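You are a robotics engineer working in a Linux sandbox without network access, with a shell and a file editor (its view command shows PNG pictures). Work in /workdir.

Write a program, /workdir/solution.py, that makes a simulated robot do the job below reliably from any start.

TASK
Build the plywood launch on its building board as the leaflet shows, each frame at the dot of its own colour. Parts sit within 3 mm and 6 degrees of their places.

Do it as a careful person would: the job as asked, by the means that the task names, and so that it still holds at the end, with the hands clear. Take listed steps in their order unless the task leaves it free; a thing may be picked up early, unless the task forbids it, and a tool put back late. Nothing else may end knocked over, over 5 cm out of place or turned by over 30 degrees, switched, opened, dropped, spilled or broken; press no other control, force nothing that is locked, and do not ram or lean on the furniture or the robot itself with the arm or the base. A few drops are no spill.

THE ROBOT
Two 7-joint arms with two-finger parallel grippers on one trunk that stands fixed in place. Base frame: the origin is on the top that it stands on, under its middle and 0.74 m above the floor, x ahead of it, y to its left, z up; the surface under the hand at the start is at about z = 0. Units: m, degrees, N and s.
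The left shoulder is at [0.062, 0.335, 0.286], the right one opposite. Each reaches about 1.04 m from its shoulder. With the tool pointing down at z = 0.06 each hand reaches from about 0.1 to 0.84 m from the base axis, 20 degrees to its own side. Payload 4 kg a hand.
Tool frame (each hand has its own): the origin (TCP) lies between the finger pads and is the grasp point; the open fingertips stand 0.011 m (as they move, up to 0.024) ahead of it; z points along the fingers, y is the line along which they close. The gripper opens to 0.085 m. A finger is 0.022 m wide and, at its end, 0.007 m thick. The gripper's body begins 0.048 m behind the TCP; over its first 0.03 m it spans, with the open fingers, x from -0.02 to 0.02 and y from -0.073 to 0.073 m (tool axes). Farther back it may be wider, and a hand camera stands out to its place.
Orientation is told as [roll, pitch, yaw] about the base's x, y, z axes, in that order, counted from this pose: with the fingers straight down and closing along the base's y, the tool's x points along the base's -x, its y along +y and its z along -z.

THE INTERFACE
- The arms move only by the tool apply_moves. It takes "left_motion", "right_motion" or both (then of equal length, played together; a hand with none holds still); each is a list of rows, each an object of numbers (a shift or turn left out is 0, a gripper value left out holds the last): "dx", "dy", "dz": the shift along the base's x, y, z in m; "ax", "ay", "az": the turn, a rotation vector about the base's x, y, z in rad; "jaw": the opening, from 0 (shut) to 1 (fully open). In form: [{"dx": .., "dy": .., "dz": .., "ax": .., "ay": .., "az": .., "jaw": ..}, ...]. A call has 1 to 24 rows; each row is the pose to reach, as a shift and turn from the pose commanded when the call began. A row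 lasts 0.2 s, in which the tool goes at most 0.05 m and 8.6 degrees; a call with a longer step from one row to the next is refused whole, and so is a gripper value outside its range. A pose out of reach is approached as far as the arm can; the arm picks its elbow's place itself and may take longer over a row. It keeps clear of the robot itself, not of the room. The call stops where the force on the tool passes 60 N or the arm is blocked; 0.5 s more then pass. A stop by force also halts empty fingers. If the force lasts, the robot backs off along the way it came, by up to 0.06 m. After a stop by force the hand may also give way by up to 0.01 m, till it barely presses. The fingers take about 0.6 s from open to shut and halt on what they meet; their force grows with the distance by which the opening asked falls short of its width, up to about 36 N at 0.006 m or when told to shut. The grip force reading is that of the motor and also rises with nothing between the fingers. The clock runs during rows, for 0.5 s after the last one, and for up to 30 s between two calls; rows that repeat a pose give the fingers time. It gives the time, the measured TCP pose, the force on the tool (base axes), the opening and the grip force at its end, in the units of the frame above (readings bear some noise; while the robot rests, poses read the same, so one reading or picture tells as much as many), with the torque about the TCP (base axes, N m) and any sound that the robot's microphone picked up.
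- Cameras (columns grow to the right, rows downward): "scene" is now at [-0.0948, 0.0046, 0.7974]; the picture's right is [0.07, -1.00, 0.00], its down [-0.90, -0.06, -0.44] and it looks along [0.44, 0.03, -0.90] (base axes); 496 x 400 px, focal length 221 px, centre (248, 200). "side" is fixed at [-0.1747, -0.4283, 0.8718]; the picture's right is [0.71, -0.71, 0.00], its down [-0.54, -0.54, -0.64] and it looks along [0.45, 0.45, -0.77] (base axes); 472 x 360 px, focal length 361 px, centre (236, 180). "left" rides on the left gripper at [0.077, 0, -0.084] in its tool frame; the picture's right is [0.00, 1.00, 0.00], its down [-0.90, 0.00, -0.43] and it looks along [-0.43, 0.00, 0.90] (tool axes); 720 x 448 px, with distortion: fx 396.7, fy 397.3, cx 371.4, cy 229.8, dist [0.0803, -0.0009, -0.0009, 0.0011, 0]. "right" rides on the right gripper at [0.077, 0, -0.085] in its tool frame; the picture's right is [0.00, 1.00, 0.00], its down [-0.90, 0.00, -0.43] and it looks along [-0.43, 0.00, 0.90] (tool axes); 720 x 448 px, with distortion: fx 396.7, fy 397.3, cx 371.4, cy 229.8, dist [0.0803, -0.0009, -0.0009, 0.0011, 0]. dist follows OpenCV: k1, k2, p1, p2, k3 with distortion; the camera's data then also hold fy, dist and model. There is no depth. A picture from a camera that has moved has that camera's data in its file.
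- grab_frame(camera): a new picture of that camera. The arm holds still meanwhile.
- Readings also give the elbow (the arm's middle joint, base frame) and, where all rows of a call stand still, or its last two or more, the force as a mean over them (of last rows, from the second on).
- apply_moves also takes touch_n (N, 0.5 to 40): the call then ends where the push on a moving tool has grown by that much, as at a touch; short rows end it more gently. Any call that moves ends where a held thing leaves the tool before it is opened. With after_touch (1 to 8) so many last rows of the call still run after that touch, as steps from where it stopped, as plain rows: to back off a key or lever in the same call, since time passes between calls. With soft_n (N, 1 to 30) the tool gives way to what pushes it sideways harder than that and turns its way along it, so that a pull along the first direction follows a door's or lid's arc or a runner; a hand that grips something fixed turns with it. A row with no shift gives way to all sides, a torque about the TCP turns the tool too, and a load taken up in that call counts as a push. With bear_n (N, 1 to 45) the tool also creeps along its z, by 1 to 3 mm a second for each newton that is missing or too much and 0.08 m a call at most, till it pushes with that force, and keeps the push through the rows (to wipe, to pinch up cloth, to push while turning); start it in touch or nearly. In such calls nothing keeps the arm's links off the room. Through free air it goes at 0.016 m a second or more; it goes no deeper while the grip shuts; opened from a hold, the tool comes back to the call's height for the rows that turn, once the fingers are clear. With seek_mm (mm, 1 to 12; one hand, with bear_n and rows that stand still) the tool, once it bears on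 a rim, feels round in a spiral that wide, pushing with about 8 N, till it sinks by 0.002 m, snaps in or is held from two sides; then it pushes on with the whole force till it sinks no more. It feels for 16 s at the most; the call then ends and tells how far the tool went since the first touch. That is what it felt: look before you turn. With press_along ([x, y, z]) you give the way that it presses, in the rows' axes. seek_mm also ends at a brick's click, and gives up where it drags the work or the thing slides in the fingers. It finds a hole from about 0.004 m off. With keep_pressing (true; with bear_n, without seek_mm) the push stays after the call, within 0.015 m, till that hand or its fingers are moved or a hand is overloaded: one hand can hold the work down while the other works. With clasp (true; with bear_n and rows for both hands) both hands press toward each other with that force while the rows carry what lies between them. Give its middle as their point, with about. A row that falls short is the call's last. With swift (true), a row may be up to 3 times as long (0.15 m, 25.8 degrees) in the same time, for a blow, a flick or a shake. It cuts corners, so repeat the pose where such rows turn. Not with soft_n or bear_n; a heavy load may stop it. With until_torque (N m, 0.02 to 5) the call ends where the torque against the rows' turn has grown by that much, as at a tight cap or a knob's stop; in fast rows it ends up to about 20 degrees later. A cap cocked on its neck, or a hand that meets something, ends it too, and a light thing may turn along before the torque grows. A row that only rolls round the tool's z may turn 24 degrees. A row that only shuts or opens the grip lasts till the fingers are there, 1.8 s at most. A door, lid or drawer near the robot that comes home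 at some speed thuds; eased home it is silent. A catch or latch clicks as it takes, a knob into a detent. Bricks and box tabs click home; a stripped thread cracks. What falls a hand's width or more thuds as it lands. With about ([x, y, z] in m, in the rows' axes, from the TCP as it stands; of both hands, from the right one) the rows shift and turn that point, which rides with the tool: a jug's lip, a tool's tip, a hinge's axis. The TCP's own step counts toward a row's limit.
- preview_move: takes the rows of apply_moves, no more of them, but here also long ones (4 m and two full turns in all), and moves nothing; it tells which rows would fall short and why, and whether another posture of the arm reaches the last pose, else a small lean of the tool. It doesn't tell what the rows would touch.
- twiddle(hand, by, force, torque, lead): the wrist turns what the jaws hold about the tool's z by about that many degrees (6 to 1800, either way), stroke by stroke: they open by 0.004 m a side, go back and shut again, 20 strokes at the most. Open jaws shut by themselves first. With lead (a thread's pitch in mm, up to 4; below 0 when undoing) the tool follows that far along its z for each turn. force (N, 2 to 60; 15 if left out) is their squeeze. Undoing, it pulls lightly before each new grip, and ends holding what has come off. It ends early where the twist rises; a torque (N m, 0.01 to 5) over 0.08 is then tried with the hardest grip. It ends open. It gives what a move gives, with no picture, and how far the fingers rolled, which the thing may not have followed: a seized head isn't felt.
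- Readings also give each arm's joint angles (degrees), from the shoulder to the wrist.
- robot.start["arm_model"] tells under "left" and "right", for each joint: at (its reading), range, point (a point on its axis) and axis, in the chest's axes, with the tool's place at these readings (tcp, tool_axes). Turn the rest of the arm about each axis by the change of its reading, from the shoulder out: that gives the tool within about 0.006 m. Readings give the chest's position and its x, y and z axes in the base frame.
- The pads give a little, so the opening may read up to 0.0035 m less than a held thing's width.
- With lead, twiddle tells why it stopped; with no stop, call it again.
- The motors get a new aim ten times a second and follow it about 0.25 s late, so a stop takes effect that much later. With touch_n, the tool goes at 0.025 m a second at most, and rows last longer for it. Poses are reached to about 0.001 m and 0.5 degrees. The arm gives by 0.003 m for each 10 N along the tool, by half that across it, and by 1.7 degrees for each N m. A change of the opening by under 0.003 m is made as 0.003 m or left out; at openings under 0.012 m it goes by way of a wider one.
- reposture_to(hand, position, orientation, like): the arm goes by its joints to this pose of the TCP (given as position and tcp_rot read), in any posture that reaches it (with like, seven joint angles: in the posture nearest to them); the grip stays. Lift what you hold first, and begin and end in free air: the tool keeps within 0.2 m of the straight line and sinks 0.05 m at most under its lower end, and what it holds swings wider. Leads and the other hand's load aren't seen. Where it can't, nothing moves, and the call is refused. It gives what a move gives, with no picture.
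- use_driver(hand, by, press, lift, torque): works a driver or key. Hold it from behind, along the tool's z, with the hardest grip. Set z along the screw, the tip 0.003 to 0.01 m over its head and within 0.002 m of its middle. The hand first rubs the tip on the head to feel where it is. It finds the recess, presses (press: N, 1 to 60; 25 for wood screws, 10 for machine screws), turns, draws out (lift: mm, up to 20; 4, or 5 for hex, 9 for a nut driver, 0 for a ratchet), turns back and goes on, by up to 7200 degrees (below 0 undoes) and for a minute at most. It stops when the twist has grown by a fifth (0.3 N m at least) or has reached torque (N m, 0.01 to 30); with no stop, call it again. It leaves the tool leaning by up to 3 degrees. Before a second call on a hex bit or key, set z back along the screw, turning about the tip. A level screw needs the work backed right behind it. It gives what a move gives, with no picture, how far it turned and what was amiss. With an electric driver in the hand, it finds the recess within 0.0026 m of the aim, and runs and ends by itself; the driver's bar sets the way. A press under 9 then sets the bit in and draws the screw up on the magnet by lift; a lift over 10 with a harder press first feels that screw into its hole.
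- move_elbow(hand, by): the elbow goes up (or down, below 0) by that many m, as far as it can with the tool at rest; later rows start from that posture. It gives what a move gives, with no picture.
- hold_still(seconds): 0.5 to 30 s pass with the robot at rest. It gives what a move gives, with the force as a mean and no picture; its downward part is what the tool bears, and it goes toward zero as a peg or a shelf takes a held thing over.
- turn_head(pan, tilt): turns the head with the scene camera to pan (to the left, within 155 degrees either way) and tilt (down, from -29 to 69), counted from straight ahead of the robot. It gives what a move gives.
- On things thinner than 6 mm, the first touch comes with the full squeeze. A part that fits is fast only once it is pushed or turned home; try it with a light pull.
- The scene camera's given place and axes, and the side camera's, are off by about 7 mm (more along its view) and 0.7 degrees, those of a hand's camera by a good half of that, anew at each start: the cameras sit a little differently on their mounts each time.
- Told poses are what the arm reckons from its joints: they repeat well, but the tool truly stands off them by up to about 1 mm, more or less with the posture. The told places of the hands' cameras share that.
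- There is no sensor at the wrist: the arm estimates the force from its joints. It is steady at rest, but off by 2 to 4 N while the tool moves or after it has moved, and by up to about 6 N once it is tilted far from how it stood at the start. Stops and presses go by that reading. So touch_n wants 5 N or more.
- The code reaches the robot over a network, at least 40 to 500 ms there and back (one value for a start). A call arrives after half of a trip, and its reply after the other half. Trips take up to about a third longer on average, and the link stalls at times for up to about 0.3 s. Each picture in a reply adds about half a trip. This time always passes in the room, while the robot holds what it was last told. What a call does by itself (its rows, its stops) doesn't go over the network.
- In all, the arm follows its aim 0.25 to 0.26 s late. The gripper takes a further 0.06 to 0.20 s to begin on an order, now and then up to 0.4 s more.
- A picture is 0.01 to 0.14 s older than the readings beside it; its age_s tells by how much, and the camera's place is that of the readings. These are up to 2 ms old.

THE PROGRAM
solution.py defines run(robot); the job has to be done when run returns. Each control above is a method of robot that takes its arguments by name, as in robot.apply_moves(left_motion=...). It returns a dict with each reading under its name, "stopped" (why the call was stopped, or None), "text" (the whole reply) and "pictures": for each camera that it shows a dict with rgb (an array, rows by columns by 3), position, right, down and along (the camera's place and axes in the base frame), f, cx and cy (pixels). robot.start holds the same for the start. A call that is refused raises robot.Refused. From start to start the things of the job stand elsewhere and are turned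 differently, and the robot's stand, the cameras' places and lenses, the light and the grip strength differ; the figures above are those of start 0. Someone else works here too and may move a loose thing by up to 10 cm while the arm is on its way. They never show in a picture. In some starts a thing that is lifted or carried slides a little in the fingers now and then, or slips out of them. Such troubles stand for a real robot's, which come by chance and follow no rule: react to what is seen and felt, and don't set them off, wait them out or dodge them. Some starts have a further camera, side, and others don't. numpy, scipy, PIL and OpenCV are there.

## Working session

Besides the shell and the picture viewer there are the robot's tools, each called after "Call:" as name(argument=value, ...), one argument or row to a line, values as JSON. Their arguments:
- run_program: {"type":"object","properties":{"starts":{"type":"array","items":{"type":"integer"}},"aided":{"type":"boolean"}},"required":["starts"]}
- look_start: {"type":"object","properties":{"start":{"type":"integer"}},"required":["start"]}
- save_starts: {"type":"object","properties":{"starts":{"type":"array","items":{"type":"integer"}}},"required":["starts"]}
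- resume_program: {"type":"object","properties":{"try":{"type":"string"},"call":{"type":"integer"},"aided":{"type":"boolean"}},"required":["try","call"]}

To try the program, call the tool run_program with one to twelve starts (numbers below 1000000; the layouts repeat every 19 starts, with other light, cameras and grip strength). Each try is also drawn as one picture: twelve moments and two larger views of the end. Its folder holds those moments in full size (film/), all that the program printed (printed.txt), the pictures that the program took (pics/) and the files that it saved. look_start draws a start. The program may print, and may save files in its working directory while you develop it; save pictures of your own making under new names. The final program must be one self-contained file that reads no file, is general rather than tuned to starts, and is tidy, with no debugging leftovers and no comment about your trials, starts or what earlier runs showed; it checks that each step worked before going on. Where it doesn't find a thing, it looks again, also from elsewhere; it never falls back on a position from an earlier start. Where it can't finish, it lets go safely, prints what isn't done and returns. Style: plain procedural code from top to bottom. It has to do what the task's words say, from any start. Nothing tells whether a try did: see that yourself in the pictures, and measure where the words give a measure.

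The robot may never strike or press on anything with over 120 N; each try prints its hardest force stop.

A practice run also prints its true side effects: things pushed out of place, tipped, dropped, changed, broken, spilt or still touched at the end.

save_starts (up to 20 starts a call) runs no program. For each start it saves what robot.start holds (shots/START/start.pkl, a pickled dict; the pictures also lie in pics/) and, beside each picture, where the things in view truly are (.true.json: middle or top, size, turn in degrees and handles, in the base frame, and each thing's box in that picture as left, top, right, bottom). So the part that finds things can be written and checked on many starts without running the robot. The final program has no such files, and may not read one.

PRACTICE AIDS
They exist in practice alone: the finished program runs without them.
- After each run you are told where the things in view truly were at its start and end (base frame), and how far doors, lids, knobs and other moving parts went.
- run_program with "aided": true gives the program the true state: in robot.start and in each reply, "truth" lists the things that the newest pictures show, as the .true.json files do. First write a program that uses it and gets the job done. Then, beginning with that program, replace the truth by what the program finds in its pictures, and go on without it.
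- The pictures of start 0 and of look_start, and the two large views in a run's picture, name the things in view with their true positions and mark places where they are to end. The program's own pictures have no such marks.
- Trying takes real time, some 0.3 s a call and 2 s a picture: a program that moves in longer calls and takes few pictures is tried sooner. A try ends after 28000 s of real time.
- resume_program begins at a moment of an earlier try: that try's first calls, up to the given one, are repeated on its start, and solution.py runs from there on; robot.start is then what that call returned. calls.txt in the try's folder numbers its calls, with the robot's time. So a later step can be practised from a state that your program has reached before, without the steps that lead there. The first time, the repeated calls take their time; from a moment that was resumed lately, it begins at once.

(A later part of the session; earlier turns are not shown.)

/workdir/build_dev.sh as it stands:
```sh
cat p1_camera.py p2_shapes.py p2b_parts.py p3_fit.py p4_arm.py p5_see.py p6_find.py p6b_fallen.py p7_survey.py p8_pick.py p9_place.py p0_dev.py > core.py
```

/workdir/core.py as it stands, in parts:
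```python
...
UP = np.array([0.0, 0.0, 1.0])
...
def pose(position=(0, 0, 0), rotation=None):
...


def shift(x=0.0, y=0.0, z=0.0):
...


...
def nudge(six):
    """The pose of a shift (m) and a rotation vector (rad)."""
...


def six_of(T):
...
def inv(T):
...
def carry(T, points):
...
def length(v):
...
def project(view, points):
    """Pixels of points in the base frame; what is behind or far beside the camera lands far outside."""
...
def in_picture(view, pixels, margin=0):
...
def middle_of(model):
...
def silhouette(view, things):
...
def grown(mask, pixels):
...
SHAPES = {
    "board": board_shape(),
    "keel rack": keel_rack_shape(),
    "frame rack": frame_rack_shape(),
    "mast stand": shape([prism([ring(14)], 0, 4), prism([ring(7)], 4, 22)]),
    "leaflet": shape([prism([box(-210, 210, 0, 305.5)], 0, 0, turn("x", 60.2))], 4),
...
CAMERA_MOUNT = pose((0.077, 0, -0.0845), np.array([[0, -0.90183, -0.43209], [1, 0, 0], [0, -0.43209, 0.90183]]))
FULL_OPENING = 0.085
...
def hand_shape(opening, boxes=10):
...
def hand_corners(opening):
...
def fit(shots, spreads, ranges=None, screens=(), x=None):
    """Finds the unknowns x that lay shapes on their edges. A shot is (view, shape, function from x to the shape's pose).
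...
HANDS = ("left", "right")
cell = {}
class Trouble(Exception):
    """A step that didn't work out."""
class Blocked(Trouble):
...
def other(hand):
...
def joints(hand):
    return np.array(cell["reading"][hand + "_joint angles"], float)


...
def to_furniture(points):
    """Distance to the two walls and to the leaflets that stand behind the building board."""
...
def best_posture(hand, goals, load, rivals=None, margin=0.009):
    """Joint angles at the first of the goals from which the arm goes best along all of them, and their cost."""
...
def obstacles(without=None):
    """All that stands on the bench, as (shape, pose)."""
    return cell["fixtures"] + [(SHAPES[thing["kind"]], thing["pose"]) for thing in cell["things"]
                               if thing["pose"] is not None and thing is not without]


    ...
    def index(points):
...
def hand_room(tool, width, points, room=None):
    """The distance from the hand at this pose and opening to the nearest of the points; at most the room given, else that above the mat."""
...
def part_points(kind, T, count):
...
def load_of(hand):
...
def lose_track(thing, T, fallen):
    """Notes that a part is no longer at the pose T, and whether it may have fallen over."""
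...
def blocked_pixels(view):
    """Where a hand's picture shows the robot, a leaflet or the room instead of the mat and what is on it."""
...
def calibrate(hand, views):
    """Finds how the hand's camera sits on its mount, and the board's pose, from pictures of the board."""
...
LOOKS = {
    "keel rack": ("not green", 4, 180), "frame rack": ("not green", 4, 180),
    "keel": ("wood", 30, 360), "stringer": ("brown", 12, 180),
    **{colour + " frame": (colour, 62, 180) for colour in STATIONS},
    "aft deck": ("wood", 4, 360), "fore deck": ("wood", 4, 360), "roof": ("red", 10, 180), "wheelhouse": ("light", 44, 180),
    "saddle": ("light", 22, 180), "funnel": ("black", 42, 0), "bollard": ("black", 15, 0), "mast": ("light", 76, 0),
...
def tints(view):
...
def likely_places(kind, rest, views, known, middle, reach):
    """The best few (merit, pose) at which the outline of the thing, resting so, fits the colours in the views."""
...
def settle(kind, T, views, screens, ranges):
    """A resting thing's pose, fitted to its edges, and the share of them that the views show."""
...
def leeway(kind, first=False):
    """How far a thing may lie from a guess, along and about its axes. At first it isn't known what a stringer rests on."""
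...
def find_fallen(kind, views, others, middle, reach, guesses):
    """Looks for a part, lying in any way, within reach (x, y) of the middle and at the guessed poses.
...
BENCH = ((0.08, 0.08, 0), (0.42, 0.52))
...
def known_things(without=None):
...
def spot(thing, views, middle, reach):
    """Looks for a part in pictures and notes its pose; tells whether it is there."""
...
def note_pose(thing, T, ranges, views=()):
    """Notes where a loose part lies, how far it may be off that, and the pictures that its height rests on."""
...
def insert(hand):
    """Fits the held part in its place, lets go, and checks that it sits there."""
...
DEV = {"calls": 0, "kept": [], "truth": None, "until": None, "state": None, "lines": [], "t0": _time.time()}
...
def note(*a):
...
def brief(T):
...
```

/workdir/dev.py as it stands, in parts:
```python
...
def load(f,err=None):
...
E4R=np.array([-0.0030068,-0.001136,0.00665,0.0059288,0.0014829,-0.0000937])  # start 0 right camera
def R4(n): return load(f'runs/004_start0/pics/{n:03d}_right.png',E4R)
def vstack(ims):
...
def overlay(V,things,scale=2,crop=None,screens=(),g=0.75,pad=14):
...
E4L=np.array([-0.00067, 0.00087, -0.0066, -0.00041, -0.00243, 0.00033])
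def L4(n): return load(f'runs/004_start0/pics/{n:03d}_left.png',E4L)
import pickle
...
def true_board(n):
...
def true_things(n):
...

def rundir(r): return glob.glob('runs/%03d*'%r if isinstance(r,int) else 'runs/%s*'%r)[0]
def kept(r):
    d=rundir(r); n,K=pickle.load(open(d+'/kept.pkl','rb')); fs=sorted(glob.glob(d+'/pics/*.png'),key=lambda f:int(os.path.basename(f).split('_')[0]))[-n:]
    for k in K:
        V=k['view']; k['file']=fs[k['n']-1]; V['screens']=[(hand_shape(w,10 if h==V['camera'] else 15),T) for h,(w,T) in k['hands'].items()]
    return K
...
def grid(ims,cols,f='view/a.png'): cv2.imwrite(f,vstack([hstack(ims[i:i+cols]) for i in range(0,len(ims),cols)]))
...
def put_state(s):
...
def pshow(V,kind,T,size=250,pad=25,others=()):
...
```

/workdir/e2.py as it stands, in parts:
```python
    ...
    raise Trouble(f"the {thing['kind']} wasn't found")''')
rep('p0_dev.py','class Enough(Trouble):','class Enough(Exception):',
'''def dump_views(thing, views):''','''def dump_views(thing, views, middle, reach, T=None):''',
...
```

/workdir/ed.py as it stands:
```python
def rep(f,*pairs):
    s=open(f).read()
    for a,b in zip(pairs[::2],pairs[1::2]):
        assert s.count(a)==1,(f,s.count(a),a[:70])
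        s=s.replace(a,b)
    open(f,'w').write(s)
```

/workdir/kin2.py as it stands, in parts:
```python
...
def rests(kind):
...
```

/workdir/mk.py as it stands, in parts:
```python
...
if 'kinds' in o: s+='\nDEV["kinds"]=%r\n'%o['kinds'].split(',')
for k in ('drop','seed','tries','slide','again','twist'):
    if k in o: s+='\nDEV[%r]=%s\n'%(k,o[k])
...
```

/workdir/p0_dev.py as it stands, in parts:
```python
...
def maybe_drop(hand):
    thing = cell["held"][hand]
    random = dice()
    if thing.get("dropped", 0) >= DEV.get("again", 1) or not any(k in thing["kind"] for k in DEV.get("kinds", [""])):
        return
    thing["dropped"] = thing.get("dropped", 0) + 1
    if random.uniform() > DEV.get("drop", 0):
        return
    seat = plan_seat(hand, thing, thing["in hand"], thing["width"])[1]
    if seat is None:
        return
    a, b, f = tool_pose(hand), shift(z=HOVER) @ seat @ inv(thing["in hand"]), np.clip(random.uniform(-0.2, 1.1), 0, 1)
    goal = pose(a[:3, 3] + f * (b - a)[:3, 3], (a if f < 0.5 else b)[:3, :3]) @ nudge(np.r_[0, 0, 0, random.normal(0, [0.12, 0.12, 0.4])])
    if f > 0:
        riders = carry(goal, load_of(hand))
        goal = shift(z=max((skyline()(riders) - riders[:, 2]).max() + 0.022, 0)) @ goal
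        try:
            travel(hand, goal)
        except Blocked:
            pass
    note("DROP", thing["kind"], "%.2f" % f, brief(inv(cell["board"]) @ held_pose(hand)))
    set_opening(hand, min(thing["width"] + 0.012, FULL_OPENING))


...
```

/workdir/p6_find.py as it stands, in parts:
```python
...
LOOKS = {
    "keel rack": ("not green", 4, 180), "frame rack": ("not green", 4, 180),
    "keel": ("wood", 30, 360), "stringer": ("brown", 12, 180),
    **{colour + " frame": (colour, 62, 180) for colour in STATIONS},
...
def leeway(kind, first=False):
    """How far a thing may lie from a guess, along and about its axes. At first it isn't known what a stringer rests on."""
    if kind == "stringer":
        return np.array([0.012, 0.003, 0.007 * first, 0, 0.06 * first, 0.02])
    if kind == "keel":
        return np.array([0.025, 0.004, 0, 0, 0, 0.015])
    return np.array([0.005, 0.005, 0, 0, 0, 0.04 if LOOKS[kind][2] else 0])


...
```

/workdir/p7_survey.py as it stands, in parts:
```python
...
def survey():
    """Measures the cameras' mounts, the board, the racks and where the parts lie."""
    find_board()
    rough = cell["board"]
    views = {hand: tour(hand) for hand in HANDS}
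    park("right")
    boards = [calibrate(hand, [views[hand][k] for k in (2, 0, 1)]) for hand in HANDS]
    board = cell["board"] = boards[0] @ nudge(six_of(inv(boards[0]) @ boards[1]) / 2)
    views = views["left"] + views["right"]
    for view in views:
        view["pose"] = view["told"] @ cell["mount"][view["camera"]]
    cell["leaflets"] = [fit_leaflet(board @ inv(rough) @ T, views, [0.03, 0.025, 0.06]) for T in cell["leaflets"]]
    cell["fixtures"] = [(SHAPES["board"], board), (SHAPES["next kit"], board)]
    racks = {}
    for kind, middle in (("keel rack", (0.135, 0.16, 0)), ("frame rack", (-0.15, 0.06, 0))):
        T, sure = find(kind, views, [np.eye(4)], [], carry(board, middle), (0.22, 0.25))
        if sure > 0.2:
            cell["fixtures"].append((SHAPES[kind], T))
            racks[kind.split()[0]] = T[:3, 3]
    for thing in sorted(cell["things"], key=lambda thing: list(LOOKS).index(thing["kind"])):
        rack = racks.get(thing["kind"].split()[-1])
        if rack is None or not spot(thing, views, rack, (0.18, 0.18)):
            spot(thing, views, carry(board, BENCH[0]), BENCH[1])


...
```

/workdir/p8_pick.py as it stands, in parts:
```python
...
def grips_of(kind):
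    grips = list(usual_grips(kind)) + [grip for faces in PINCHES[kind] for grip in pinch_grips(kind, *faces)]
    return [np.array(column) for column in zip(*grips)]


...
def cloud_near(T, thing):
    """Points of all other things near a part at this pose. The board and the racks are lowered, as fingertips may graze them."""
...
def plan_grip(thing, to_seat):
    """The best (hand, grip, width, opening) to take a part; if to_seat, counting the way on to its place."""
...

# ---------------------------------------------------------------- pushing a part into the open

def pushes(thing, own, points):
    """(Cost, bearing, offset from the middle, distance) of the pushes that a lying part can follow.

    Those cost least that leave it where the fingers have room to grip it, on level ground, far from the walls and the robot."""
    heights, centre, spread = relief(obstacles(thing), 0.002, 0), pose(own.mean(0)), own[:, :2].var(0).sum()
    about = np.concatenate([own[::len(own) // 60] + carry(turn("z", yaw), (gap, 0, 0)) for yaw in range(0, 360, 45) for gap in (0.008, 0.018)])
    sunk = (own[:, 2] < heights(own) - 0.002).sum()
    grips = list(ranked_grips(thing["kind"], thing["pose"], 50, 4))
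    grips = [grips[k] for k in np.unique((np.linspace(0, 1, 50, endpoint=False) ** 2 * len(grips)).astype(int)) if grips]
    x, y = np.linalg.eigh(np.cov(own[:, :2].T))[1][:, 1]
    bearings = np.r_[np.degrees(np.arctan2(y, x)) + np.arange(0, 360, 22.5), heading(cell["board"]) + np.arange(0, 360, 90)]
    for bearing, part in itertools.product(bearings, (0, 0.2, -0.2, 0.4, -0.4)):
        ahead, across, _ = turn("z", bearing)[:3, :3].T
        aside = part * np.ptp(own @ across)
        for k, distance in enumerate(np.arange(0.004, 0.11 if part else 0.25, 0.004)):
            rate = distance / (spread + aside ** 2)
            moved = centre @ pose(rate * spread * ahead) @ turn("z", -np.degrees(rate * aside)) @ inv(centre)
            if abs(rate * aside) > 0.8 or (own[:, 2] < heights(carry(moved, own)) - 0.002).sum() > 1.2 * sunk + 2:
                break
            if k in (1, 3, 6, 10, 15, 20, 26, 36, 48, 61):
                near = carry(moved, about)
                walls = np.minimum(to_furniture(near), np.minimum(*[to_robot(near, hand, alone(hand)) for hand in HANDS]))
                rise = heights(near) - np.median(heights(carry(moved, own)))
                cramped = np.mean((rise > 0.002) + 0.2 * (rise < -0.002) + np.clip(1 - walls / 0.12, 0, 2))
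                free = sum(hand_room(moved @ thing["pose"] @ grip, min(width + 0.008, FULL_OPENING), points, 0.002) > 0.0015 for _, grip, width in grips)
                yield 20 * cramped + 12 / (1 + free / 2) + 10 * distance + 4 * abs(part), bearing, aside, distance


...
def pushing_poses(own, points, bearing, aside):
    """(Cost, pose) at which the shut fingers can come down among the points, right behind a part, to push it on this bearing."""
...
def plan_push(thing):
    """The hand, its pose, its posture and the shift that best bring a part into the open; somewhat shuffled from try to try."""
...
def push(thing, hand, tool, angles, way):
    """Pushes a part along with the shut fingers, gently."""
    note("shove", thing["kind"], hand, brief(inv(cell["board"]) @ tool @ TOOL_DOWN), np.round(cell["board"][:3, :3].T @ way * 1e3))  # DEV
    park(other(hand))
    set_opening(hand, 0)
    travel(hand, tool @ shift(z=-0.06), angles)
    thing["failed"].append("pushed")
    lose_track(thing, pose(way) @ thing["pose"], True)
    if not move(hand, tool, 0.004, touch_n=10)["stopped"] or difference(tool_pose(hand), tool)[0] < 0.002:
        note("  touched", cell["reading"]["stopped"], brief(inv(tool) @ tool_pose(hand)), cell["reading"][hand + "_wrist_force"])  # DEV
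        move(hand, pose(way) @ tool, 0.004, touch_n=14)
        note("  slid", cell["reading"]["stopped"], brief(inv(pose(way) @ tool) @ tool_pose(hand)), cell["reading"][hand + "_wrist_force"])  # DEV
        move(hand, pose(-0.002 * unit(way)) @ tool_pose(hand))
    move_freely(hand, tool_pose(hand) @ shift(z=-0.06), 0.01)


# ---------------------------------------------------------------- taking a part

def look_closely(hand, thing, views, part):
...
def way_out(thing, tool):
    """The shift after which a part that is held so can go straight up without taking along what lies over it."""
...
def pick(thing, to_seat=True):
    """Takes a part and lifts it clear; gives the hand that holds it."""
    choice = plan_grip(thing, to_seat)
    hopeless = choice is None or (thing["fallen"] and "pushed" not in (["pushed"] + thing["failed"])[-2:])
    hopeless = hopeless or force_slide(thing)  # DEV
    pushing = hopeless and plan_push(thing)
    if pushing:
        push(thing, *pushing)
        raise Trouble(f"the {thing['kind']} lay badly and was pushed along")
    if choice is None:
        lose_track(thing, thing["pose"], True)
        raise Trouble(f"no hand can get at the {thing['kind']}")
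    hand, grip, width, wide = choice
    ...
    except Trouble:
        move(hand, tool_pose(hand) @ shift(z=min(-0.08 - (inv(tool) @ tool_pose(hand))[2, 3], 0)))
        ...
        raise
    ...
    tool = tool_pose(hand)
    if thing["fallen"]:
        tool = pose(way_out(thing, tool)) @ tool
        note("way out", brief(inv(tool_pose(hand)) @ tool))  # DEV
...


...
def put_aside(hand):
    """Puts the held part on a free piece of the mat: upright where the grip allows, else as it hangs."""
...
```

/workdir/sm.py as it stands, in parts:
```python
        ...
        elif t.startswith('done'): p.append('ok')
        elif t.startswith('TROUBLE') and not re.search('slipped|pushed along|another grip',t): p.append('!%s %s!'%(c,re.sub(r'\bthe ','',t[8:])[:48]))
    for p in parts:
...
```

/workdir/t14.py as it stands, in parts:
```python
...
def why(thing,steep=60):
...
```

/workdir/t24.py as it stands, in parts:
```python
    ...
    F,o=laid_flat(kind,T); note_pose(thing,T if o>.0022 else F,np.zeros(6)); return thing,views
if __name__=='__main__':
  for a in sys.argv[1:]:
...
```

```bash
cd /workdir && cat > t32.py <<'EOF'
"""t32.py RUN... : redo the spotting of the survey from stored pictures; report what is off the truth"""
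from dev import *
import core,sys,pickle,time
core.note=lambda *a: None
def hand_view(f):
    hand=f[:-4].split('_')[-1]; V=load(f); V['camera']=hand; V['pose']=V['told']@cell['mount'][hand]; V['tool']=V['told']@inv(CAMERA_MOUNT)
    V['opening']=.085; V['screens']=[(hand_shape(.085),V['tool'])]
    cell['reading']={**cell['reading'],other(hand)+'_joint angles':cell['parked'][other(hand)]}
    V['blocked']=blocked_pixels(V); return V
def survey_of(d):
    put_state(pickle.load(open(d+'/state_0.pkl','rb'))[1])
    fs=[f for f in sorted(glob.glob(d+'/pics/*.png')) if not os.path.basename(f).startswith('000') and f.endswith(('left.png','right.png'))][:10]
    return [hand_view(f) for f in fs]
def redo(d):
    views=survey_of(d); board=cell['board']
    cell['fixtures']=[f for f in cell['fixtures'] if f[0] is not SHAPES['mast stand']]
    racks={k.split()[0]:T[:3,3] for k in ('keel rack','frame rack') for m,T in cell['fixtures'] if m is SHAPES[k]}
    for t in cell['things']: t['pose']=None
    sure={}; plain=core.find
    def find(kind,*a): r=plain(kind,*a); sure[kind]=r[1]; return r
    core.find=find; out=[]
    tr=true_things(int(d.split('start')[1]))+[('mast',board@shift(-.015,.189,.004))]
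    for thing in sorted(cell['things'],key=lambda thing:list(LOOKS).index(thing['kind'])):
        k=thing['kind']; rack=racks.get(k.split()[-1])
        if rack is None or not core.spot(thing,views,rack,(.18,.18)): core.spot(thing,views,carry(board,BENCH[0]),BENCH[1])
        c=[i for i,(a,T) in enumerate(tr) if a==k]
        if thing['pose'] is None: out.append('%s NONE(%.2f)'%(k,sure[k])); continue
        if not c: 
            if sure[k]<.25: out.append('%s %.2f'%(k,sure[k]))
            continue
        i=min(c,key=lambda i:length((tr[i][1]-thing['pose'])[:3,3])); e=(inv(thing['pose'])@tr[i][1])[:3,3]*1e3
        if length(e)<30: tr.pop(i)
        if length(e[1:])>2.5 or abs(e[0])>4 or sure[k]<.25 or k=='mast': out.append('%s %.2f %s'%(k,sure[k],np.round(e).astype(int).tolist() if length(e)>2.5 else ''))
    core.find=plain; return out
if __name__=='__main__':
    for a in sys.argv[1:]:
        for d in sorted(glob.glob('runs/%s*'%a)): print(d[5:].replace('_start',':'),'; '.join(redo(d)),flush=True)
EOF
sh build_dev.sh; export OMP_NUM_THREADS=1; (python3 t32.py 027 025 > /tmp/a.txt 2>&1 &  python3 t32.py 024 021 > /tmp/b.txt 2>&1; wait); cat /tmp/a.txt /tmp/b.txt
```

```text
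027:152 mast 0.55 
027:159 keel 0.28 [0, 2, 1]; stringer 0.33 [1, 0, 7]; stringer 0.22 [-40, 71, 1]; orange frame 0.30 [2, -1, -3]; green frame 0.23 ; saddle 0.67 [-2, -4, 0]; mast 0.48 
027:161 stringer 0.60 [1, 1, 6]; mast NONE(0.13)
025:125 mast 0.57 
025:126 mast 0.52 
025:127 fore deck 0.71 [1, -2, 2]; mast 0.54 
025:128 mast 0.58 
025:129 mast 0.55 
025:130 mast 0.47 
025:131 mast 0.55 
025:132 mast 0.54 
025:134 roof 0.78 [1, -3, 0]; wheelhouse 0.60 [0, -3, -1]; mast 0.54 
025:136 mast 0.58 
025:138 mast 0.53 
025:140 mast 0.60 
024:100 mast 0.61 
024:101 stringer 0.57 [-2, -1, -2]; stringer 0.47 [0, 0, -8]; mast 0.56 
024:102 yellow frame 0.32 [1, 0, 3]; saddle 0.49 [0, 3, 1]; mast 0.58 
024:103 mast 0.57 
024:104 stringer 0.45 [1, 3, 3]; mast NONE(0.10)
024:105 keel 0.25 ; fore deck 0.59 [-1, -3, 0]; mast 0.50 
024:106 mast 0.52 
024:95 mast 0.61 
024:96 mast 0.59 
024:97 mast 0.59 
024:98 mast 0.62 
024:99 mast 0.55 
021:76 mast 0.52 
Traceback (most recent call last):
  File "/workdir/t32.py", line 37, in <module>
    for d in sorted(glob.glob('runs/%s*'%a)): print(d[5:].replace('_start',':'),'; '.join(redo(d)),flush=True)
                                                                                          ~~~~^^^
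  File "/workdir/t32.py", line 15, in redo
    views=survey_of(d); board=cell['board']
  File "/workdir/t32.py", line 11, in survey_of
    put_state(pickle.load(open(d+'/state_0.pkl','rb'))[1])
                          ~~~~^^^^^^^^^^^^^^^^^^^^^^^
FileNotFoundError: [Errno 2] No such file or directory: 'runs/021_start77/state_0.pkl'
```

```bash
cd /workdir && cat > /tmp/q.py <<'EOF'
from t32 import *
for d in ['027_start159','027_start161','025_start134','024_start102','024_start105','025_start125']:
    views=survey_of('runs/'+d); B=true_board(int(d.split('start')[1]))
    print(d,brief(inv(B)@cell['board']),[brief(cell['mount'][h]) for h in HANDS])
    for k in (0,1,2,5,6,7):
        V=views[k]; x,s,n=fit([(V,SHAPES['board'],lambda x:cell['board']@shift(.135)@nudge(x)@shift(-.135))],[.015]*3+[.02]*3,[.012,.012,.006,0,0,.012])
        print('   ',k,np.round(x*1e3,1),round(s,2),n)
views=survey_of('runs/027_start159')
grid([overlay(V,obstacles(),.72) for V in [views[k] for k in (0,1,2,5,6,7)]],3)
EOF
PYTHONPATH=. OMP_NUM_THREADS=1 python3 /tmp/q.py
```

```text
Traceback (most recent call last):
  File "/tmp/q.py", line 1, in <module>
    from t32 import *
  File "/workdir/t32.py", line 2, in <module>
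    from dev import *
  File "/workdir/dev.py", line 2, in <module>
    from core import *
  File "/workdir/core.py", line 10, in <module>
    import cv2
ModuleNotFoundError: No module named 'cv2'
```

View /workdir/view/a.png

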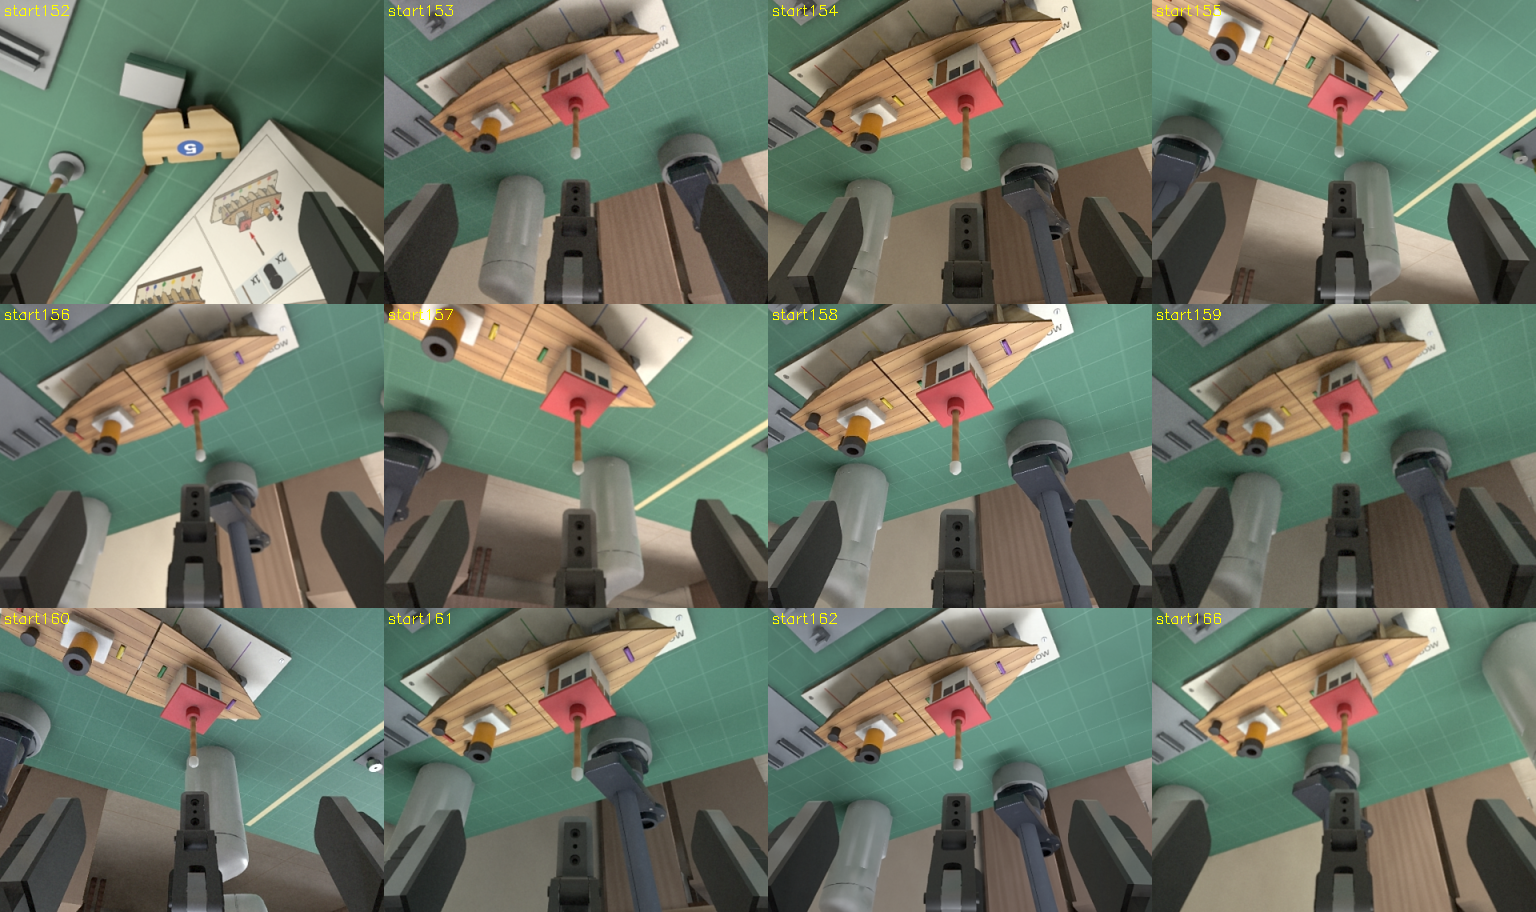

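```bash
cd /workdir && cp /tmp/q.py q.py && OMP_NUM_THREADS=1 python3 q.py
```

```text
027_start159 [0.3 -1.0 -0.0 | -0.0 0.0 -0.0] ['[-3.5 -2.2 -4.0 | 0.3 -0.2 0.3]', '[1.0 3.4 -1.6 | 0.0 -0.1 -0.0]']
    0 [-0.4 -1.2 -0.2 -5.  -1.6  0.5] 0.93 700
    1 [ -0.3  -1.3   0.3 -13.    0.5  -1.2] 0.78 700
    2 [-0.4 -1.3 -0.1 -3.9  1.8 -0.4] 0.92 700
    5 [ 0.3  1.1 -0.2 -3.2 -0.2  0.3] 0.89 700
    6 [ 0.4  1.1  0.3 -4.6  0.   0.2] 0.9 700
    7 [ 0.3  1.1 -0.2 -6.7 -1.2  0.4] 0.8 700
027_start161 [0.8 -0.3 0.0 | -0.0 -0.0 -0.0] ['[0.1 -0.9 1.6 | -0.1 0.0 -0.1]', '[0.1 -1.9 -0.6 | 0.5 -0.1 -0.0]']
    0 [-0.1 -0.4 -0.2 -0.6 -1.8 -0.2] 0.91 700
    1 [-0.   0.1  0.4 -5.   1.  -0.6] 0.77 700
    2 [ 0.3 -0.4 -0.   0.2  0.4 -0.1] 0.88 700
    5 [-0.1  0.2  0.1 -3.3 -2.  -0.3] 0.88 700
    6 [-0.   0.1  0.2 -3.2 -0.9  0.4] 0.87 700
    7 [-0.   0.3 -0.3 -3.  -0.9  0.5] 0.83 700
025_start134 [-0.6 -0.2 0.0 | -0.0 0.0 -0.2] ['[3.0 0.9 11.6 | -0.1 -0.1 0.2]', '[0.9 1.9 -0.5 | -0.1 -0.1 -0.2]']
    0 [-0.5 -0.2  0.1 -1.3 -0.9  4.7] 0.92 700
    1 [-0.4 -0.1  0.4 -6.5  0.5  4.1] 0.84 700
    2 [-0.4 -0.3 -0.3 -2.5  1.2  4.6] 0.89 700
    5 [ 0.4  0.2 -0.3 -0.5  1.3 -4.7] 0.88 700
    6 [ 0.6  0.1 -0.1 -1.1  0.2 -4.2] 0.88 700
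    7 [ 0.4  0.2  0.2 -1.5 -0.1 -4.5] 0.81 700
024_start102 [0.8 0.5 0.1 | -0.0 -0.0 -0.1] ['[-0.9 -3.7 -5.9 | -0.1 -0.1 -0.1]', '[-0.9 1.6 7.3 | -0.2 0.0 0.1]']
    0 [ 0.6 -0.7 -0.3  1.  -3.2 -0.7] 0.92 700
    1 [ 0.8  0.3  0.4 -5.8  0.1 -2.1] 0.8 700
    2 [ 1.2 -0.6  0.3  1.5 -1.8 -0.9] 0.92 700
    5 [-0.8  0.4  0.   0.8  0.6  1.6] 0.92 700
    6 [-0.9  0.4  0.1  0.1 -0.1  1.5] 0.89 700
    7 [-0.9  0.3 -0.2 -2.   1.1  1.2] 0.85 700
024_start105 [-0.2 0.1 0.0 | -0.0 0.0 -0.1] ['[0.1 -3.5 -4.9 | 0.3 0.0 0.4]', '[2.6 1.4 -4.3 | 0.2 -0.2 -0.2]']
    0 [ 0.1 -0.7 -0.   0.2 -0.1  2.8] 0.92 700
    1 [ 0.4 -0.4  0.2 -7.1  0.7  2.2] 0.87 700
    2 [ 0.3 -0.8 -0.1 -0.6  0.2  2.7] 0.92 700
    5 [-0.4  0.7  0.1  1.1  0.4 -2.5] 0.92 700
    6 [-0.1  0.4 -0.1 -1.6 -0.3 -2.5] 0.89 700
    7 [-0.2  0.6 -0.1 -4.1  0.3 -2.7] 0.9 700
025_start125 [0.7 1.1 0.0 | -0.0 -0.0 0.0] ['[-0.5 -1.9 1.0 | -0.5 0.2 0.2]', '[2.9 3.3 1.3 | -0.0 -0.1 0.0]']
    0 [ 0.6  0.1  0.1  2.6 -1.7  2.7] 0.9 700
    1 [  0.8   0.4  -0.1 -12.7   2.2   0.8] 0.75 700
    2 [ 0.8  0.   0.3  0.8 -0.3  2.5] 0.9 700
    5 [-0.7 -0.1 -0.   1.3 -0.1 -2. ] 0.9 700
    6 [-0.7 -0.3 -0.  -0.9 -0.1 -2.4] 0.89 700
    7 [-0.7 -0.2 -0.1 -0.9 -0.2 -2.2] 0.8 700
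```

```bash
cd /workdir && cat > q.py <<'EOF'
from t32 import *
views=survey_of('runs/027_start161'); T=cell['board']@shift(-.015,.189,.004)
ims=[]
for V in views:
    px=project(V,carry(T,[(0,0,.04)]))
    if in_picture(V,px,10).all(): ims.append(pshow(V,'mast',T,220,30))
grid(ims,6)
thing=[t for t in cell['things'] if t['kind']=='mast'][0]; others=known_things(thing); fx=[f for f in cell['fixtures'] if f[0] is not SHAPES['mast stand']]
known=[V['blocked']|grown(silhouette(V,others+fx),1) for V in views]
print([(round(m,2),brief(inv(cell['board'])@P)) for m,P in likely_places('mast',shift(z=.004),views,known,carry(cell['board'],BENCH[0]),np.array(BENCH[1]))])
print([(round(m,2),brief(inv(cell['board'])@P)) for m,P in likely_places('mast',shift(z=.004),views,known,T[:3,3],np.array((.03,.03)))])
print(settle('mast',T,views,others+fx,leeway('mast'))[1])
for V,k in zip(views,known):
    px=project(V,carry(T,[(0,0,.076)]))
    if in_picture(V,px,2).all(): u,v=px[0].astype(int); print(k[v,u],np.round(tints(V)[v,u],2))
EOF
OMP_NUM_THREADS=1 python3 q.py
```

```text
[(np.float64(0.57), '[43.5 165.5 4.0 | 0.0 -0.0 90.0]'), (np.float64(0.48), '[2.9 183.5 4.0 | 0.0 -0.0 90.0]'), (np.float64(0.38), '[-89.9 -124.1 4.0 | 0.0 -0.0 90.0]'), (np.float64(0.35), '[310.6 -57.9 3.9 | 0.0 -0.0 90.0]')]
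[(np.float64(0.49), '[3.0 184.5 4.0 | 0.0 -0.0 90.0]'), (np.float64(0.39), '[-52.5 193.5 4.0 | 0.0 -0.0 90.0]')]
0.616398243045388
1 [ 0.03 -0.02  0.64]
1 [ 0.04 -0.02  0.85]
```

View /workdir/view/a.png

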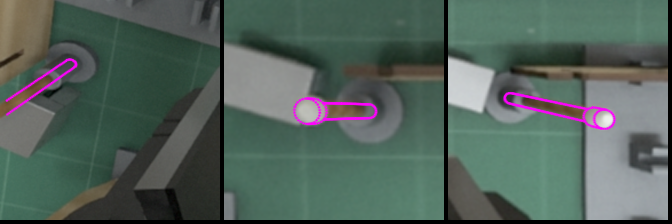

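```bash
cd /workdir && cat > /tmp/e.py <<'EOF'
import sys; sys.path.insert(0,'/workdir')
from ed import rep
rep('p7_survey.py', '''    boards = [calibrate(hand, [views[hand][k] for k in (2, 0, 1)]) for hand in HANDS]
    board = cell["board"] = boards[0] @ nudge(six_of(inv(boards[0]) @ boards[1]) / 2)
''', '''    boards = {hand: calibrate(hand, [views[hand][k] for k in (2, 0, 1)]) for hand in HANDS}
    board = cell["board"] = boards["left"] @ nudge(six_of(inv(boards["left"]) @ boards["right"]) / 2)
''', '''        view["pose"] = view["told"] @ cell["mount"][view["camera"]]
    cell["leaflets"]''', '''        view["pose"] = board @ inv(boards[view["camera"]]) @ view["told"] @ cell["mount"][view["camera"]]
    cell["leaflets"]''')
rep('p6_find.py', '''"frame rack": ("not green", 4, 180),
''', '''"frame rack": ("not green", 4, 180), "mast stand": ("not green", 4, 0),
''', '''    if kind == "keel":
        places = places[:2]''', '''    if kind == "mast":
        places += [(merit, T @ rests[0]) for merit, T in likely_places("mast stand", np.eye(4), views, known, middle, np.array(reach))]
    if kind == "keel":
        places = places[:2]''')
rep('t32.py', '''    views=survey_of(d); board=cell['board']
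''', '''    views=survey_of(d); board=cell['board']
    for h,vs in (('left',views[:5]),('right',views[5:])):
        B=calibrate(h,[vs[k] for k in (2,0,1)])
        for V in vs: V['pose']=board@inv(B)@V['told']@cell['mount'][h]
''')
EOF
python3 /tmp/e.py; grep -n "boards" p7_survey.py; sh build_dev.sh; export OMP_NUM_THREADS=1; (python3 t32.py 027 025 > /tmp/a.txt 2>&1 &  python3 t32.py 024 > /tmp/b.txt 2>&1; wait); cat /tmp/a.txt /tmp/b.txt
```

```text
69:    boards = {hand: calibrate(hand, [views[hand][k] for k in (2, 0, 1)]) for hand in HANDS}
70:    board = cell["board"] = boards["left"] @ nudge(six_of(inv(boards["left"]) @ boards["right"]) / 2)
73:        view["pose"] = board @ inv(boards[view["camera"]]) @ view["told"] @ cell["mount"][view["camera"]]
027:152 mast 0.56 
027:159 stringer 0.60 [0, -2, -2]; orange frame 0.29 [3, 0, -3]; green frame 0.23 [4, 0, 1]; purple frame 0.48 [4, 0, 0]; saddle 0.70 [-1, -3, 0]; mast 0.54 
027:161 stringer 0.60 [1, 1, 6]; mast 0.52 
025:125 mast 0.59 
025:126 saddle 0.61 [0, 3, 0]; mast 0.55 
025:127 mast 0.59 
025:128 mast 0.57 
025:129 mast 0.55 
025:130 mast 0.48 
025:131 mast 0.56 
025:132 mast 0.52 
025:134 mast 0.63 
025:136 mast 0.60 
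025:138 mast 0.55 
025:140 mast 0.60 
024:100 mast 0.62 
024:101 stringer 0.58 [-1, -1, -2]; stringer 0.57 [-1, -1, -7]; mast 0.63 
024:102 mast 0.54 
024:103 mast 0.63 
024:104 stringer 0.57 [0, 3, 3]; mast 0.53 
024:105 fore deck 0.60 [-1, -3, 1]; mast 0.62 
024:106 mast 0.61 
024:95 mast 0.63 
024:96 mast 0.60 
024:97 mast 0.57 
024:98 mast 0.63 
024:99 mast 0.56 
```

```bash
cd /workdir && cat > /tmp/e.py <<'EOF'
import sys; sys.path.insert(0,'/workdir')
from ed import rep
rep('p8_pick.py', '''    hopeless = choice is None or (thing["fallen"] and "pushed" not in (["pushed"] + thing["failed"])[-2:])
''', '''    hopeless = thing["fallen"] and (choice is None or "pushed" not in (["pushed"] + thing["failed"])[-2:])
''')
EOF
python3 /tmp/e.py; grep -n -A12 "^def pick" p8_pick.py; sh build_dev.sh; cat > t33.py <<'EOF'
"""the frame that leaned on a saddle at the leaflet's foot"""
from t32 import *
from t14 import why
def case(ns=(305,308,311)):
    put_state(pickle.load(open('runs/027_start152/state_5.pkl','rb'))[1]); thing=cell['things'][5]; f='cache/c152_%d.pkl'%ns[0]
    views=[hand_view('runs/026_start152/pics/%03d_left.png'%n) for n in ns]
    if not os.path.exists(f):
        T,s,b=find_fallen('blue frame',views,obstacles(thing),np.array([.508,.305,.013]),(.06,.06),[]); print(s,b); pickle.dump(T,open(f,'wb'))
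    thing['fallen']=True; note_pose(thing,pickle.load(open(f,'rb')),np.zeros(6)); return thing,views
if __name__=='__main__':
    thing,views=case(); why(thing); t=time.time()
    points, own = cloud_near(thing["pose"], thing), carry(thing["pose"], SHAPES[thing["kind"]]["skin"])
    P=sorted(pushes(thing,own,points)); print(len(P),'%.0fs'%(time.time()-t)); seen=set()
    for c,b,a,d in P:
        if (b,a) in seen: continue
        seen.add((b,a))
        if len(seen)<25: print('%.1f bearing(boat) %.0f aside %.0f dist %.0f poses %d'%(c,(b+90+180)%360-180,a*1e3,d*1e3,len(list(pushing_poses(own,points,b,a)))))
    p=plan_push(thing); print(p and (p[0],brief(inv(cell['board'])@p[1]),np.round(cell['board'][:3,:3].T@p[3]*1e3)))
    for t in cell['things']:
        if t is not thing and not t['home']:
            d=cdist(own[::5],carry(t['pose'],SHAPES[t['kind']]['skin'])[::3]).min()
            if d<.05: print(t['kind'],brief(inv(cell['board'])@t['pose']),'%.0f'%(d*1e3),plan_grip(t,False) is not None)
EOF
OMP_NUM_THREADS=1 python3 t33.py
```

```text
318:def pick(thing, to_seat=True):
319-    """Takes a part and lifts it clear; gives the hand that holds it."""
320-    choice = plan_grip(thing, to_seat)
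321-    hopeless = thing["fallen"] and (choice is None or "pushed" not in (["pushed"] + thing["failed"])[-2:])
322-    hopeless = hopeless or force_slide(thing)  # DEV
323-    pushing = hopeless and plan_push(thing)
324-    if pushing:
325-        push(thing, *pushing)
326-        raise Trouble(f"the {thing['kind']} lay badly and was pushed along")
327-    if choice is None:
328-        lose_track(thing, thing["pose"], True)
329-        raise Trouble(f"no hand can get at the {thing['kind']}")
330-    hand, grip, width, wide = choice
0.8800813008130082 1.953698268941028
blue frame [-119.5 224.9 33.8 | -179.9 -59.6 37.0] [((4, 'arm'), 6), ((4, 'room'), 82), ((77, 'arm'), 25), ((77, 'untested'), 441)] 3s
280 13s
10.0 bearing(boat) 126 aside 0 dist 196 poses 68
11.3 bearing(boat) -54 aside 11 dist 44 poses 18
12.2 bearing(boat) -54 aside 0 dist 28 poses 97
12.3 bearing(boat) -77 aside 15 dist 44 poses 20
13.2 bearing(boat) -90 aside 16 dist 44 poses 17
13.5 bearing(boat) -32 aside 0 dist 28 poses 100
13.6 bearing(boat) -99 aside 16 dist 44 poses 18
13.8 bearing(boat) -32 aside 15 dist 28 poses 20
13.9 bearing(boat) -54 aside 23 dist 44 poses 11
14.4 bearing(boat) -77 aside 0 dist 16 poses 100
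14.7 bearing(boat) -90 aside 0 dist 16 poses 98
14.8 bearing(boat) -99 aside 0 dist 16 poses 99
14.8 bearing(boat) -32 aside 29 dist 44 poses 20
15.0 bearing(boat) -9 aside 0 dist 8 poses 100
15.0 bearing(boat) -54 aside -11 dist 16 poses 20
15.1 bearing(boat) 0 aside 0 dist 8 poses 100
15.2 bearing(boat) -32 aside -15 dist 16 poses 20
15.2 bearing(boat) 13 aside 0 dist 8 poses 100
15.4 bearing(boat) -77 aside -15 dist 16 poses 20
15.5 bearing(boat) -77 aside 30 dist 44 poses 8
15.6 bearing(boat) -9 aside 16 dist 16 poses 20
15.6 bearing(boat) 36 aside 0 dist 8 poses 100
15.7 bearing(boat) 0 aside 16 dist 16 poses 20
15.8 bearing(boat) -90 aside -16 dist 16 poses 20
('left', '[-142.0 266.1 25.0 | 180.0 -0.0 -121.8]', array([ 9., -6., -0.]))
grip saddle left cost 6.7 [0.0 21.4 28.2 | -0.0 15.0 90.0] w 39.8 55.8
saddle [-120.9 219.0 -0.3 | 0.0 -0.0 101.3] 3 True
grip stringer left cost 2.3 [0.0 0.0 31.0 | 0.0 0.0 0.0] w 4.0 12.0
stringer [64.2 236.8 0.6 | -0.1 0.6 176.8] 12 True
grip mast left cost 10.2 [0.0 0.0 86.1 | 0.0 0.0 120.0] w 8.6 24.6
mast [-15.6 190.4 4.0 | 0.0 -0.0 89.9] 49 True
```

```bash
cd /workdir && grep -n "DEV" p8_pick.py | sed -n 1,30p | cut -c1-150; cat > /tmp/e.py <<'EOF'
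import sys; sys.path.insert(0,'/workdir')
from ed import rep
rep('p8_pick.py', '''    sunk = (own[:, 2] < heights(own) - 0.002).sum()
    grips = list(''', '''    grips = list(''',
'''    for bearing, part in itertools.product(bearings, (0, 0.2, -0.2, 0.4, -0.4)):
''', '''
    def sunk(places):
        return ((places[:, 2] < heights(places) - 0.002) | (to_furniture(places) < -0.005)).sum()

    def fits(tool, width):
        return to_furniture(carry(tool, hand_corners(width))).min() > 0.012 and hand_room(tool, width, points, 0.002) > 0.0015

    for bearing, part in itertools.product(bearings, (0, 0.2, -0.2, 0.4, -0.4)):
''', '''(own[:, 2] < heights(carry(moved, own)) - 0.002).sum() > 1.2 * sunk + 2:''', '''sunk(carry(moved, own)) > 1.2 * sunk(own) + 2:''',
'''free = sum(hand_room(moved @ thing["pose"] @ grip, min(width + 0.008, FULL_OPENING), points, 0.002) > 0.0015 for _, grip, width in grips)''',
'''free = sum(fits(moved @ thing["pose"] @ grip, min(width + 0.008, FULL_OPENING)) for _, grip, width in grips)''',
'''    thing["failed"].append("pushed")
    lose_track(thing, pose(way)''', '''    lose_track(thing, pose(way)''',
'''# ---------------------------------------------------------------- taking a part
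''', '''def make_room(thing):
    """Gives the fingers room at a part that lies badly: by a push or, after that, by putting aside a part next to it. Tells whether it could."""
    def gap(near):
        return cdist(*[part_points(one["kind"], one["pose"], 300) for one in (thing, near)]).min()

    loose = [near for near in cell["things"] if near is not thing and not near["home"] and near["pose"] is not None and gap(near) < 0.03]
    near = next((near for near in sorted(loose, key=gap) if plan_grip(near, False)), None)
    pushing = not (near and "room" in thing["failed"]) and plan_push(thing)
    thing["failed"].append("room")
    if pushing:
        push(thing, *pushing)
    elif near:
        note("NEIGHBOUR aside", near["kind"])  # DEV
        put_aside(pick(near, to_seat=False))
        lose_track(thing, thing["pose"], True)
    return bool(pushing or near)


# ---------------------------------------------------------------- taking a part
''', '''"pushed" not in (["pushed"] + thing["failed"])[-2:])''', '''"room" not in (["room"] + thing["failed"])[-2:])''',
'''    pushing = hopeless and plan_push(thing)
    if pushing:
        push(thing, *pushing)
        raise Trouble(f"the {thing['kind']} lay badly and was pushed along")
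''', '''    if hopeless and make_room(thing):
        raise Trouble(f"the {thing['kind']} lay badly, so room was made about it")
''', '''    if thing["fallen"]:
        tool = pose(way_out''', '''    if thing["fallen"] or not to_seat:
        tool = pose(way_out''',
'''pushing a part into the open''', '''making room about a part''')
rep('sm.py', "slipped|pushed along|", "slipped|pushed along|room was made|")
EOF
python3 /tmp/e.py; sh build_dev.sh; cat > q.py <<'EOF'
from t33 import *
def plan(thing):
    t=time.time(); g=plan_grip(thing,True); p=plan_push(thing)
    print('grip',g is not None,'push',p and (p[0],brief(inv(cell['board'])@p[1]),np.round(cell['board'][:3,:3].T@p[3]*1e3)),'%.0fs'%(time.time()-t)); return p
thing,views=case(); plan(thing)
sad=min([t for t in cell['things'] if t['kind']=='saddle'],key=lambda t:length((t['pose']-thing['pose'])[:3,3]))
h,g,w,_=plan_grip(sad,False); tool=sad['pose']@g; T=sad['pose']; sad.update({'width':w,'in hand':inv(g),'pose':None}); print('way out',cell['board'][:3,:3].T@way_out(sad,tool)*1e3)
P=thing['pose']; c=pose(carry(P,middle_of(SHAPES['blue frame']))); n=P[:3,0]*np.sign(P[2,0]); R=Rotation.align_vectors([UP],[n])[0].as_matrix(); F=c@pose(rotation=R)@inv(c)@P
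F=shift(z=-carry(F,SHAPES['blue frame']['points'])[:,2].min())@F; thing['pose']=F; print(brief(inv(cell['board'])@F)); plan(thing)
st_=min([t for t in cell['things'] if t['kind']=='stringer'],key=lambda t:length((t['pose']-thing['pose'])[:3,3])); st_['pose']=None
p=plan(thing)
if p: thing['pose']=pose(p[3])@F; print(plan_grip(thing,True) is not None)
EOF
OMP_NUM_THREADS=1 python3 q.py
```

```text
167:    if best[1]:  # DEV
168:        note("grip", kind, best[1][0], "cost %.1f" % best[0], brief(best[1][1] @ TOOL_DOWN), "w %.1f %.1f" % (best[1][2] / MM, best[1][3] / MM))  
240:                        DEV["push"] = (bearing, aside, distance)  # DEV
246:    note("shove", thing["kind"], hand, brief(inv(cell["board"]) @ tool @ TOOL_DOWN), np.round(cell["board"][:3, :3].T @ way * 1e3))  # DEV
253:        note("  touched", cell["reading"]["stopped"], brief(inv(tool) @ tool_pose(hand)), cell["reading"][hand + "_wrist_force"])  # DEV
255:        note("  slid", cell["reading"]["stopped"], brief(inv(pose(way) @ tool) @ tool_pose(hand)), cell["reading"][hand + "_wrist_force"])  # DEV
267:    note("close", kind, round(share, 2), brief(inv(thing["pose"]) @ T), true_error(kind, T))  # DEV
268:    keep(views[-1], [(SHAPES[kind], T)], "close " + kind)  # DEV
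285:    note("down", cell["reading"]["stopped"], brief(inv(tool) @ tool_pose(hand)), cell["reading"][hand + "_wrist_force"])  # DEV
289:    note("shut", cell["reading"][hand + "_opening"], cell["reading"][hand + "_gripper_force"], cell["reading"][hand + "_wrist_force"])  # DEV
314:    DEV["caught"] = caught  # DEV
322:    hopeless = hopeless or force_slide(thing)  # DEV
346:        note("way out", brief(inv(tool_pose(hand)) @ tool))  # DEV
365:    note("  held", np.round(x * 1e3, 1), round(share, 2), _, true_error(thing["kind"], place(x)))  # DEV
366:    for view in views:  # DEV
367:        keep(view, built() + [(model, place(x))], "held " + thing["kind"])  # DEV
432:    note("meet", "%.1f" % cost, brief(grip @ TOOL_DOWN), width, brief(inv(cell["board"]) @ T), np.round(first), np.round(second))  # DEV
500:    note("aside", kind, brief(inv(cell["board"]) @ T))  # DEV
504:    note("set down", cell["reading"]["stopped"], brief(inv(tool) @ tool_pose(hand)), cell["reading"][hand + "_wrist_force"])  # DEV
grip False push ('left', '[-67.7 259.9 29.0 | 180.0 -0.0 -99.3]', array([-31.,   5.,   0.])) 81s
grip saddle left cost 6.7 [0.0 21.4 28.2 | -0.0 15.0 90.0] w 39.8 55.8
way out [-20.58200221 -11.81956114   3.56078074]
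[-122.9 222.4 2.0 | -137.9 -90.0 -5.1]
grip blue frame left cost 19.3 [15.7 5.1 31.0 | 90.0 0.0 90.0] w 62.0 78.0
grip True push ('left', '[-60.1 260.0 24.3 | 180.0 0.0 -57.3]', array([-73., -47.,   0.])) 13s
grip blue frame left cost 17.3 [15.7 20.2 31.0 | 90.0 0.0 90.0] w 62.0 78.0
grip True push ('left', '[-60.1 260.0 24.3 | 180.0 0.0 -57.3]', array([-73., -47.,   0.])) 12s
grip blue frame left cost 14.8 [11.3 0.0 51.5 | -0.0 90.0 0.0] w 77.0 85.0
True
```

```bash
cd /workdir && cat > /tmp/e.py <<'EOF'
import sys; sys.path.insert(0,'/workdir')
from ed import rep
rep('p0_dev.py', '''    if f > 0:
        riders =''', '''    if random.uniform() < DEV.get("onto", 0):
        loose = [t for t in cell["things"] if not t["home"] and t["pose"] is not None and t is not thing]
        for k in random.permutation(len(loose)):
            g = pose(np.r_[loose[k]["pose"][:2, 3] + random.uniform(-0.03, 0.03, 2), 0.15], goal[:3, :3])
            if length((g - a)[:2, 3]) < 0.3 and best_posture(hand, [g], load_of(hand))[0] is not None:
                goal, f = shift(z=-0.1) @ g, 2
                break
    if f > 0:
        riders =''')
rep('mk.py', "'again','twist')", "'again','twist','onto')")
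EOF
python3 /tmp/e.py; python3 mk.py drop=0.5 onto=0.8 tries=8 until=11 && mkdir -p old/c11 && cp p*.py old/c11/
```

```text
(no output)
```

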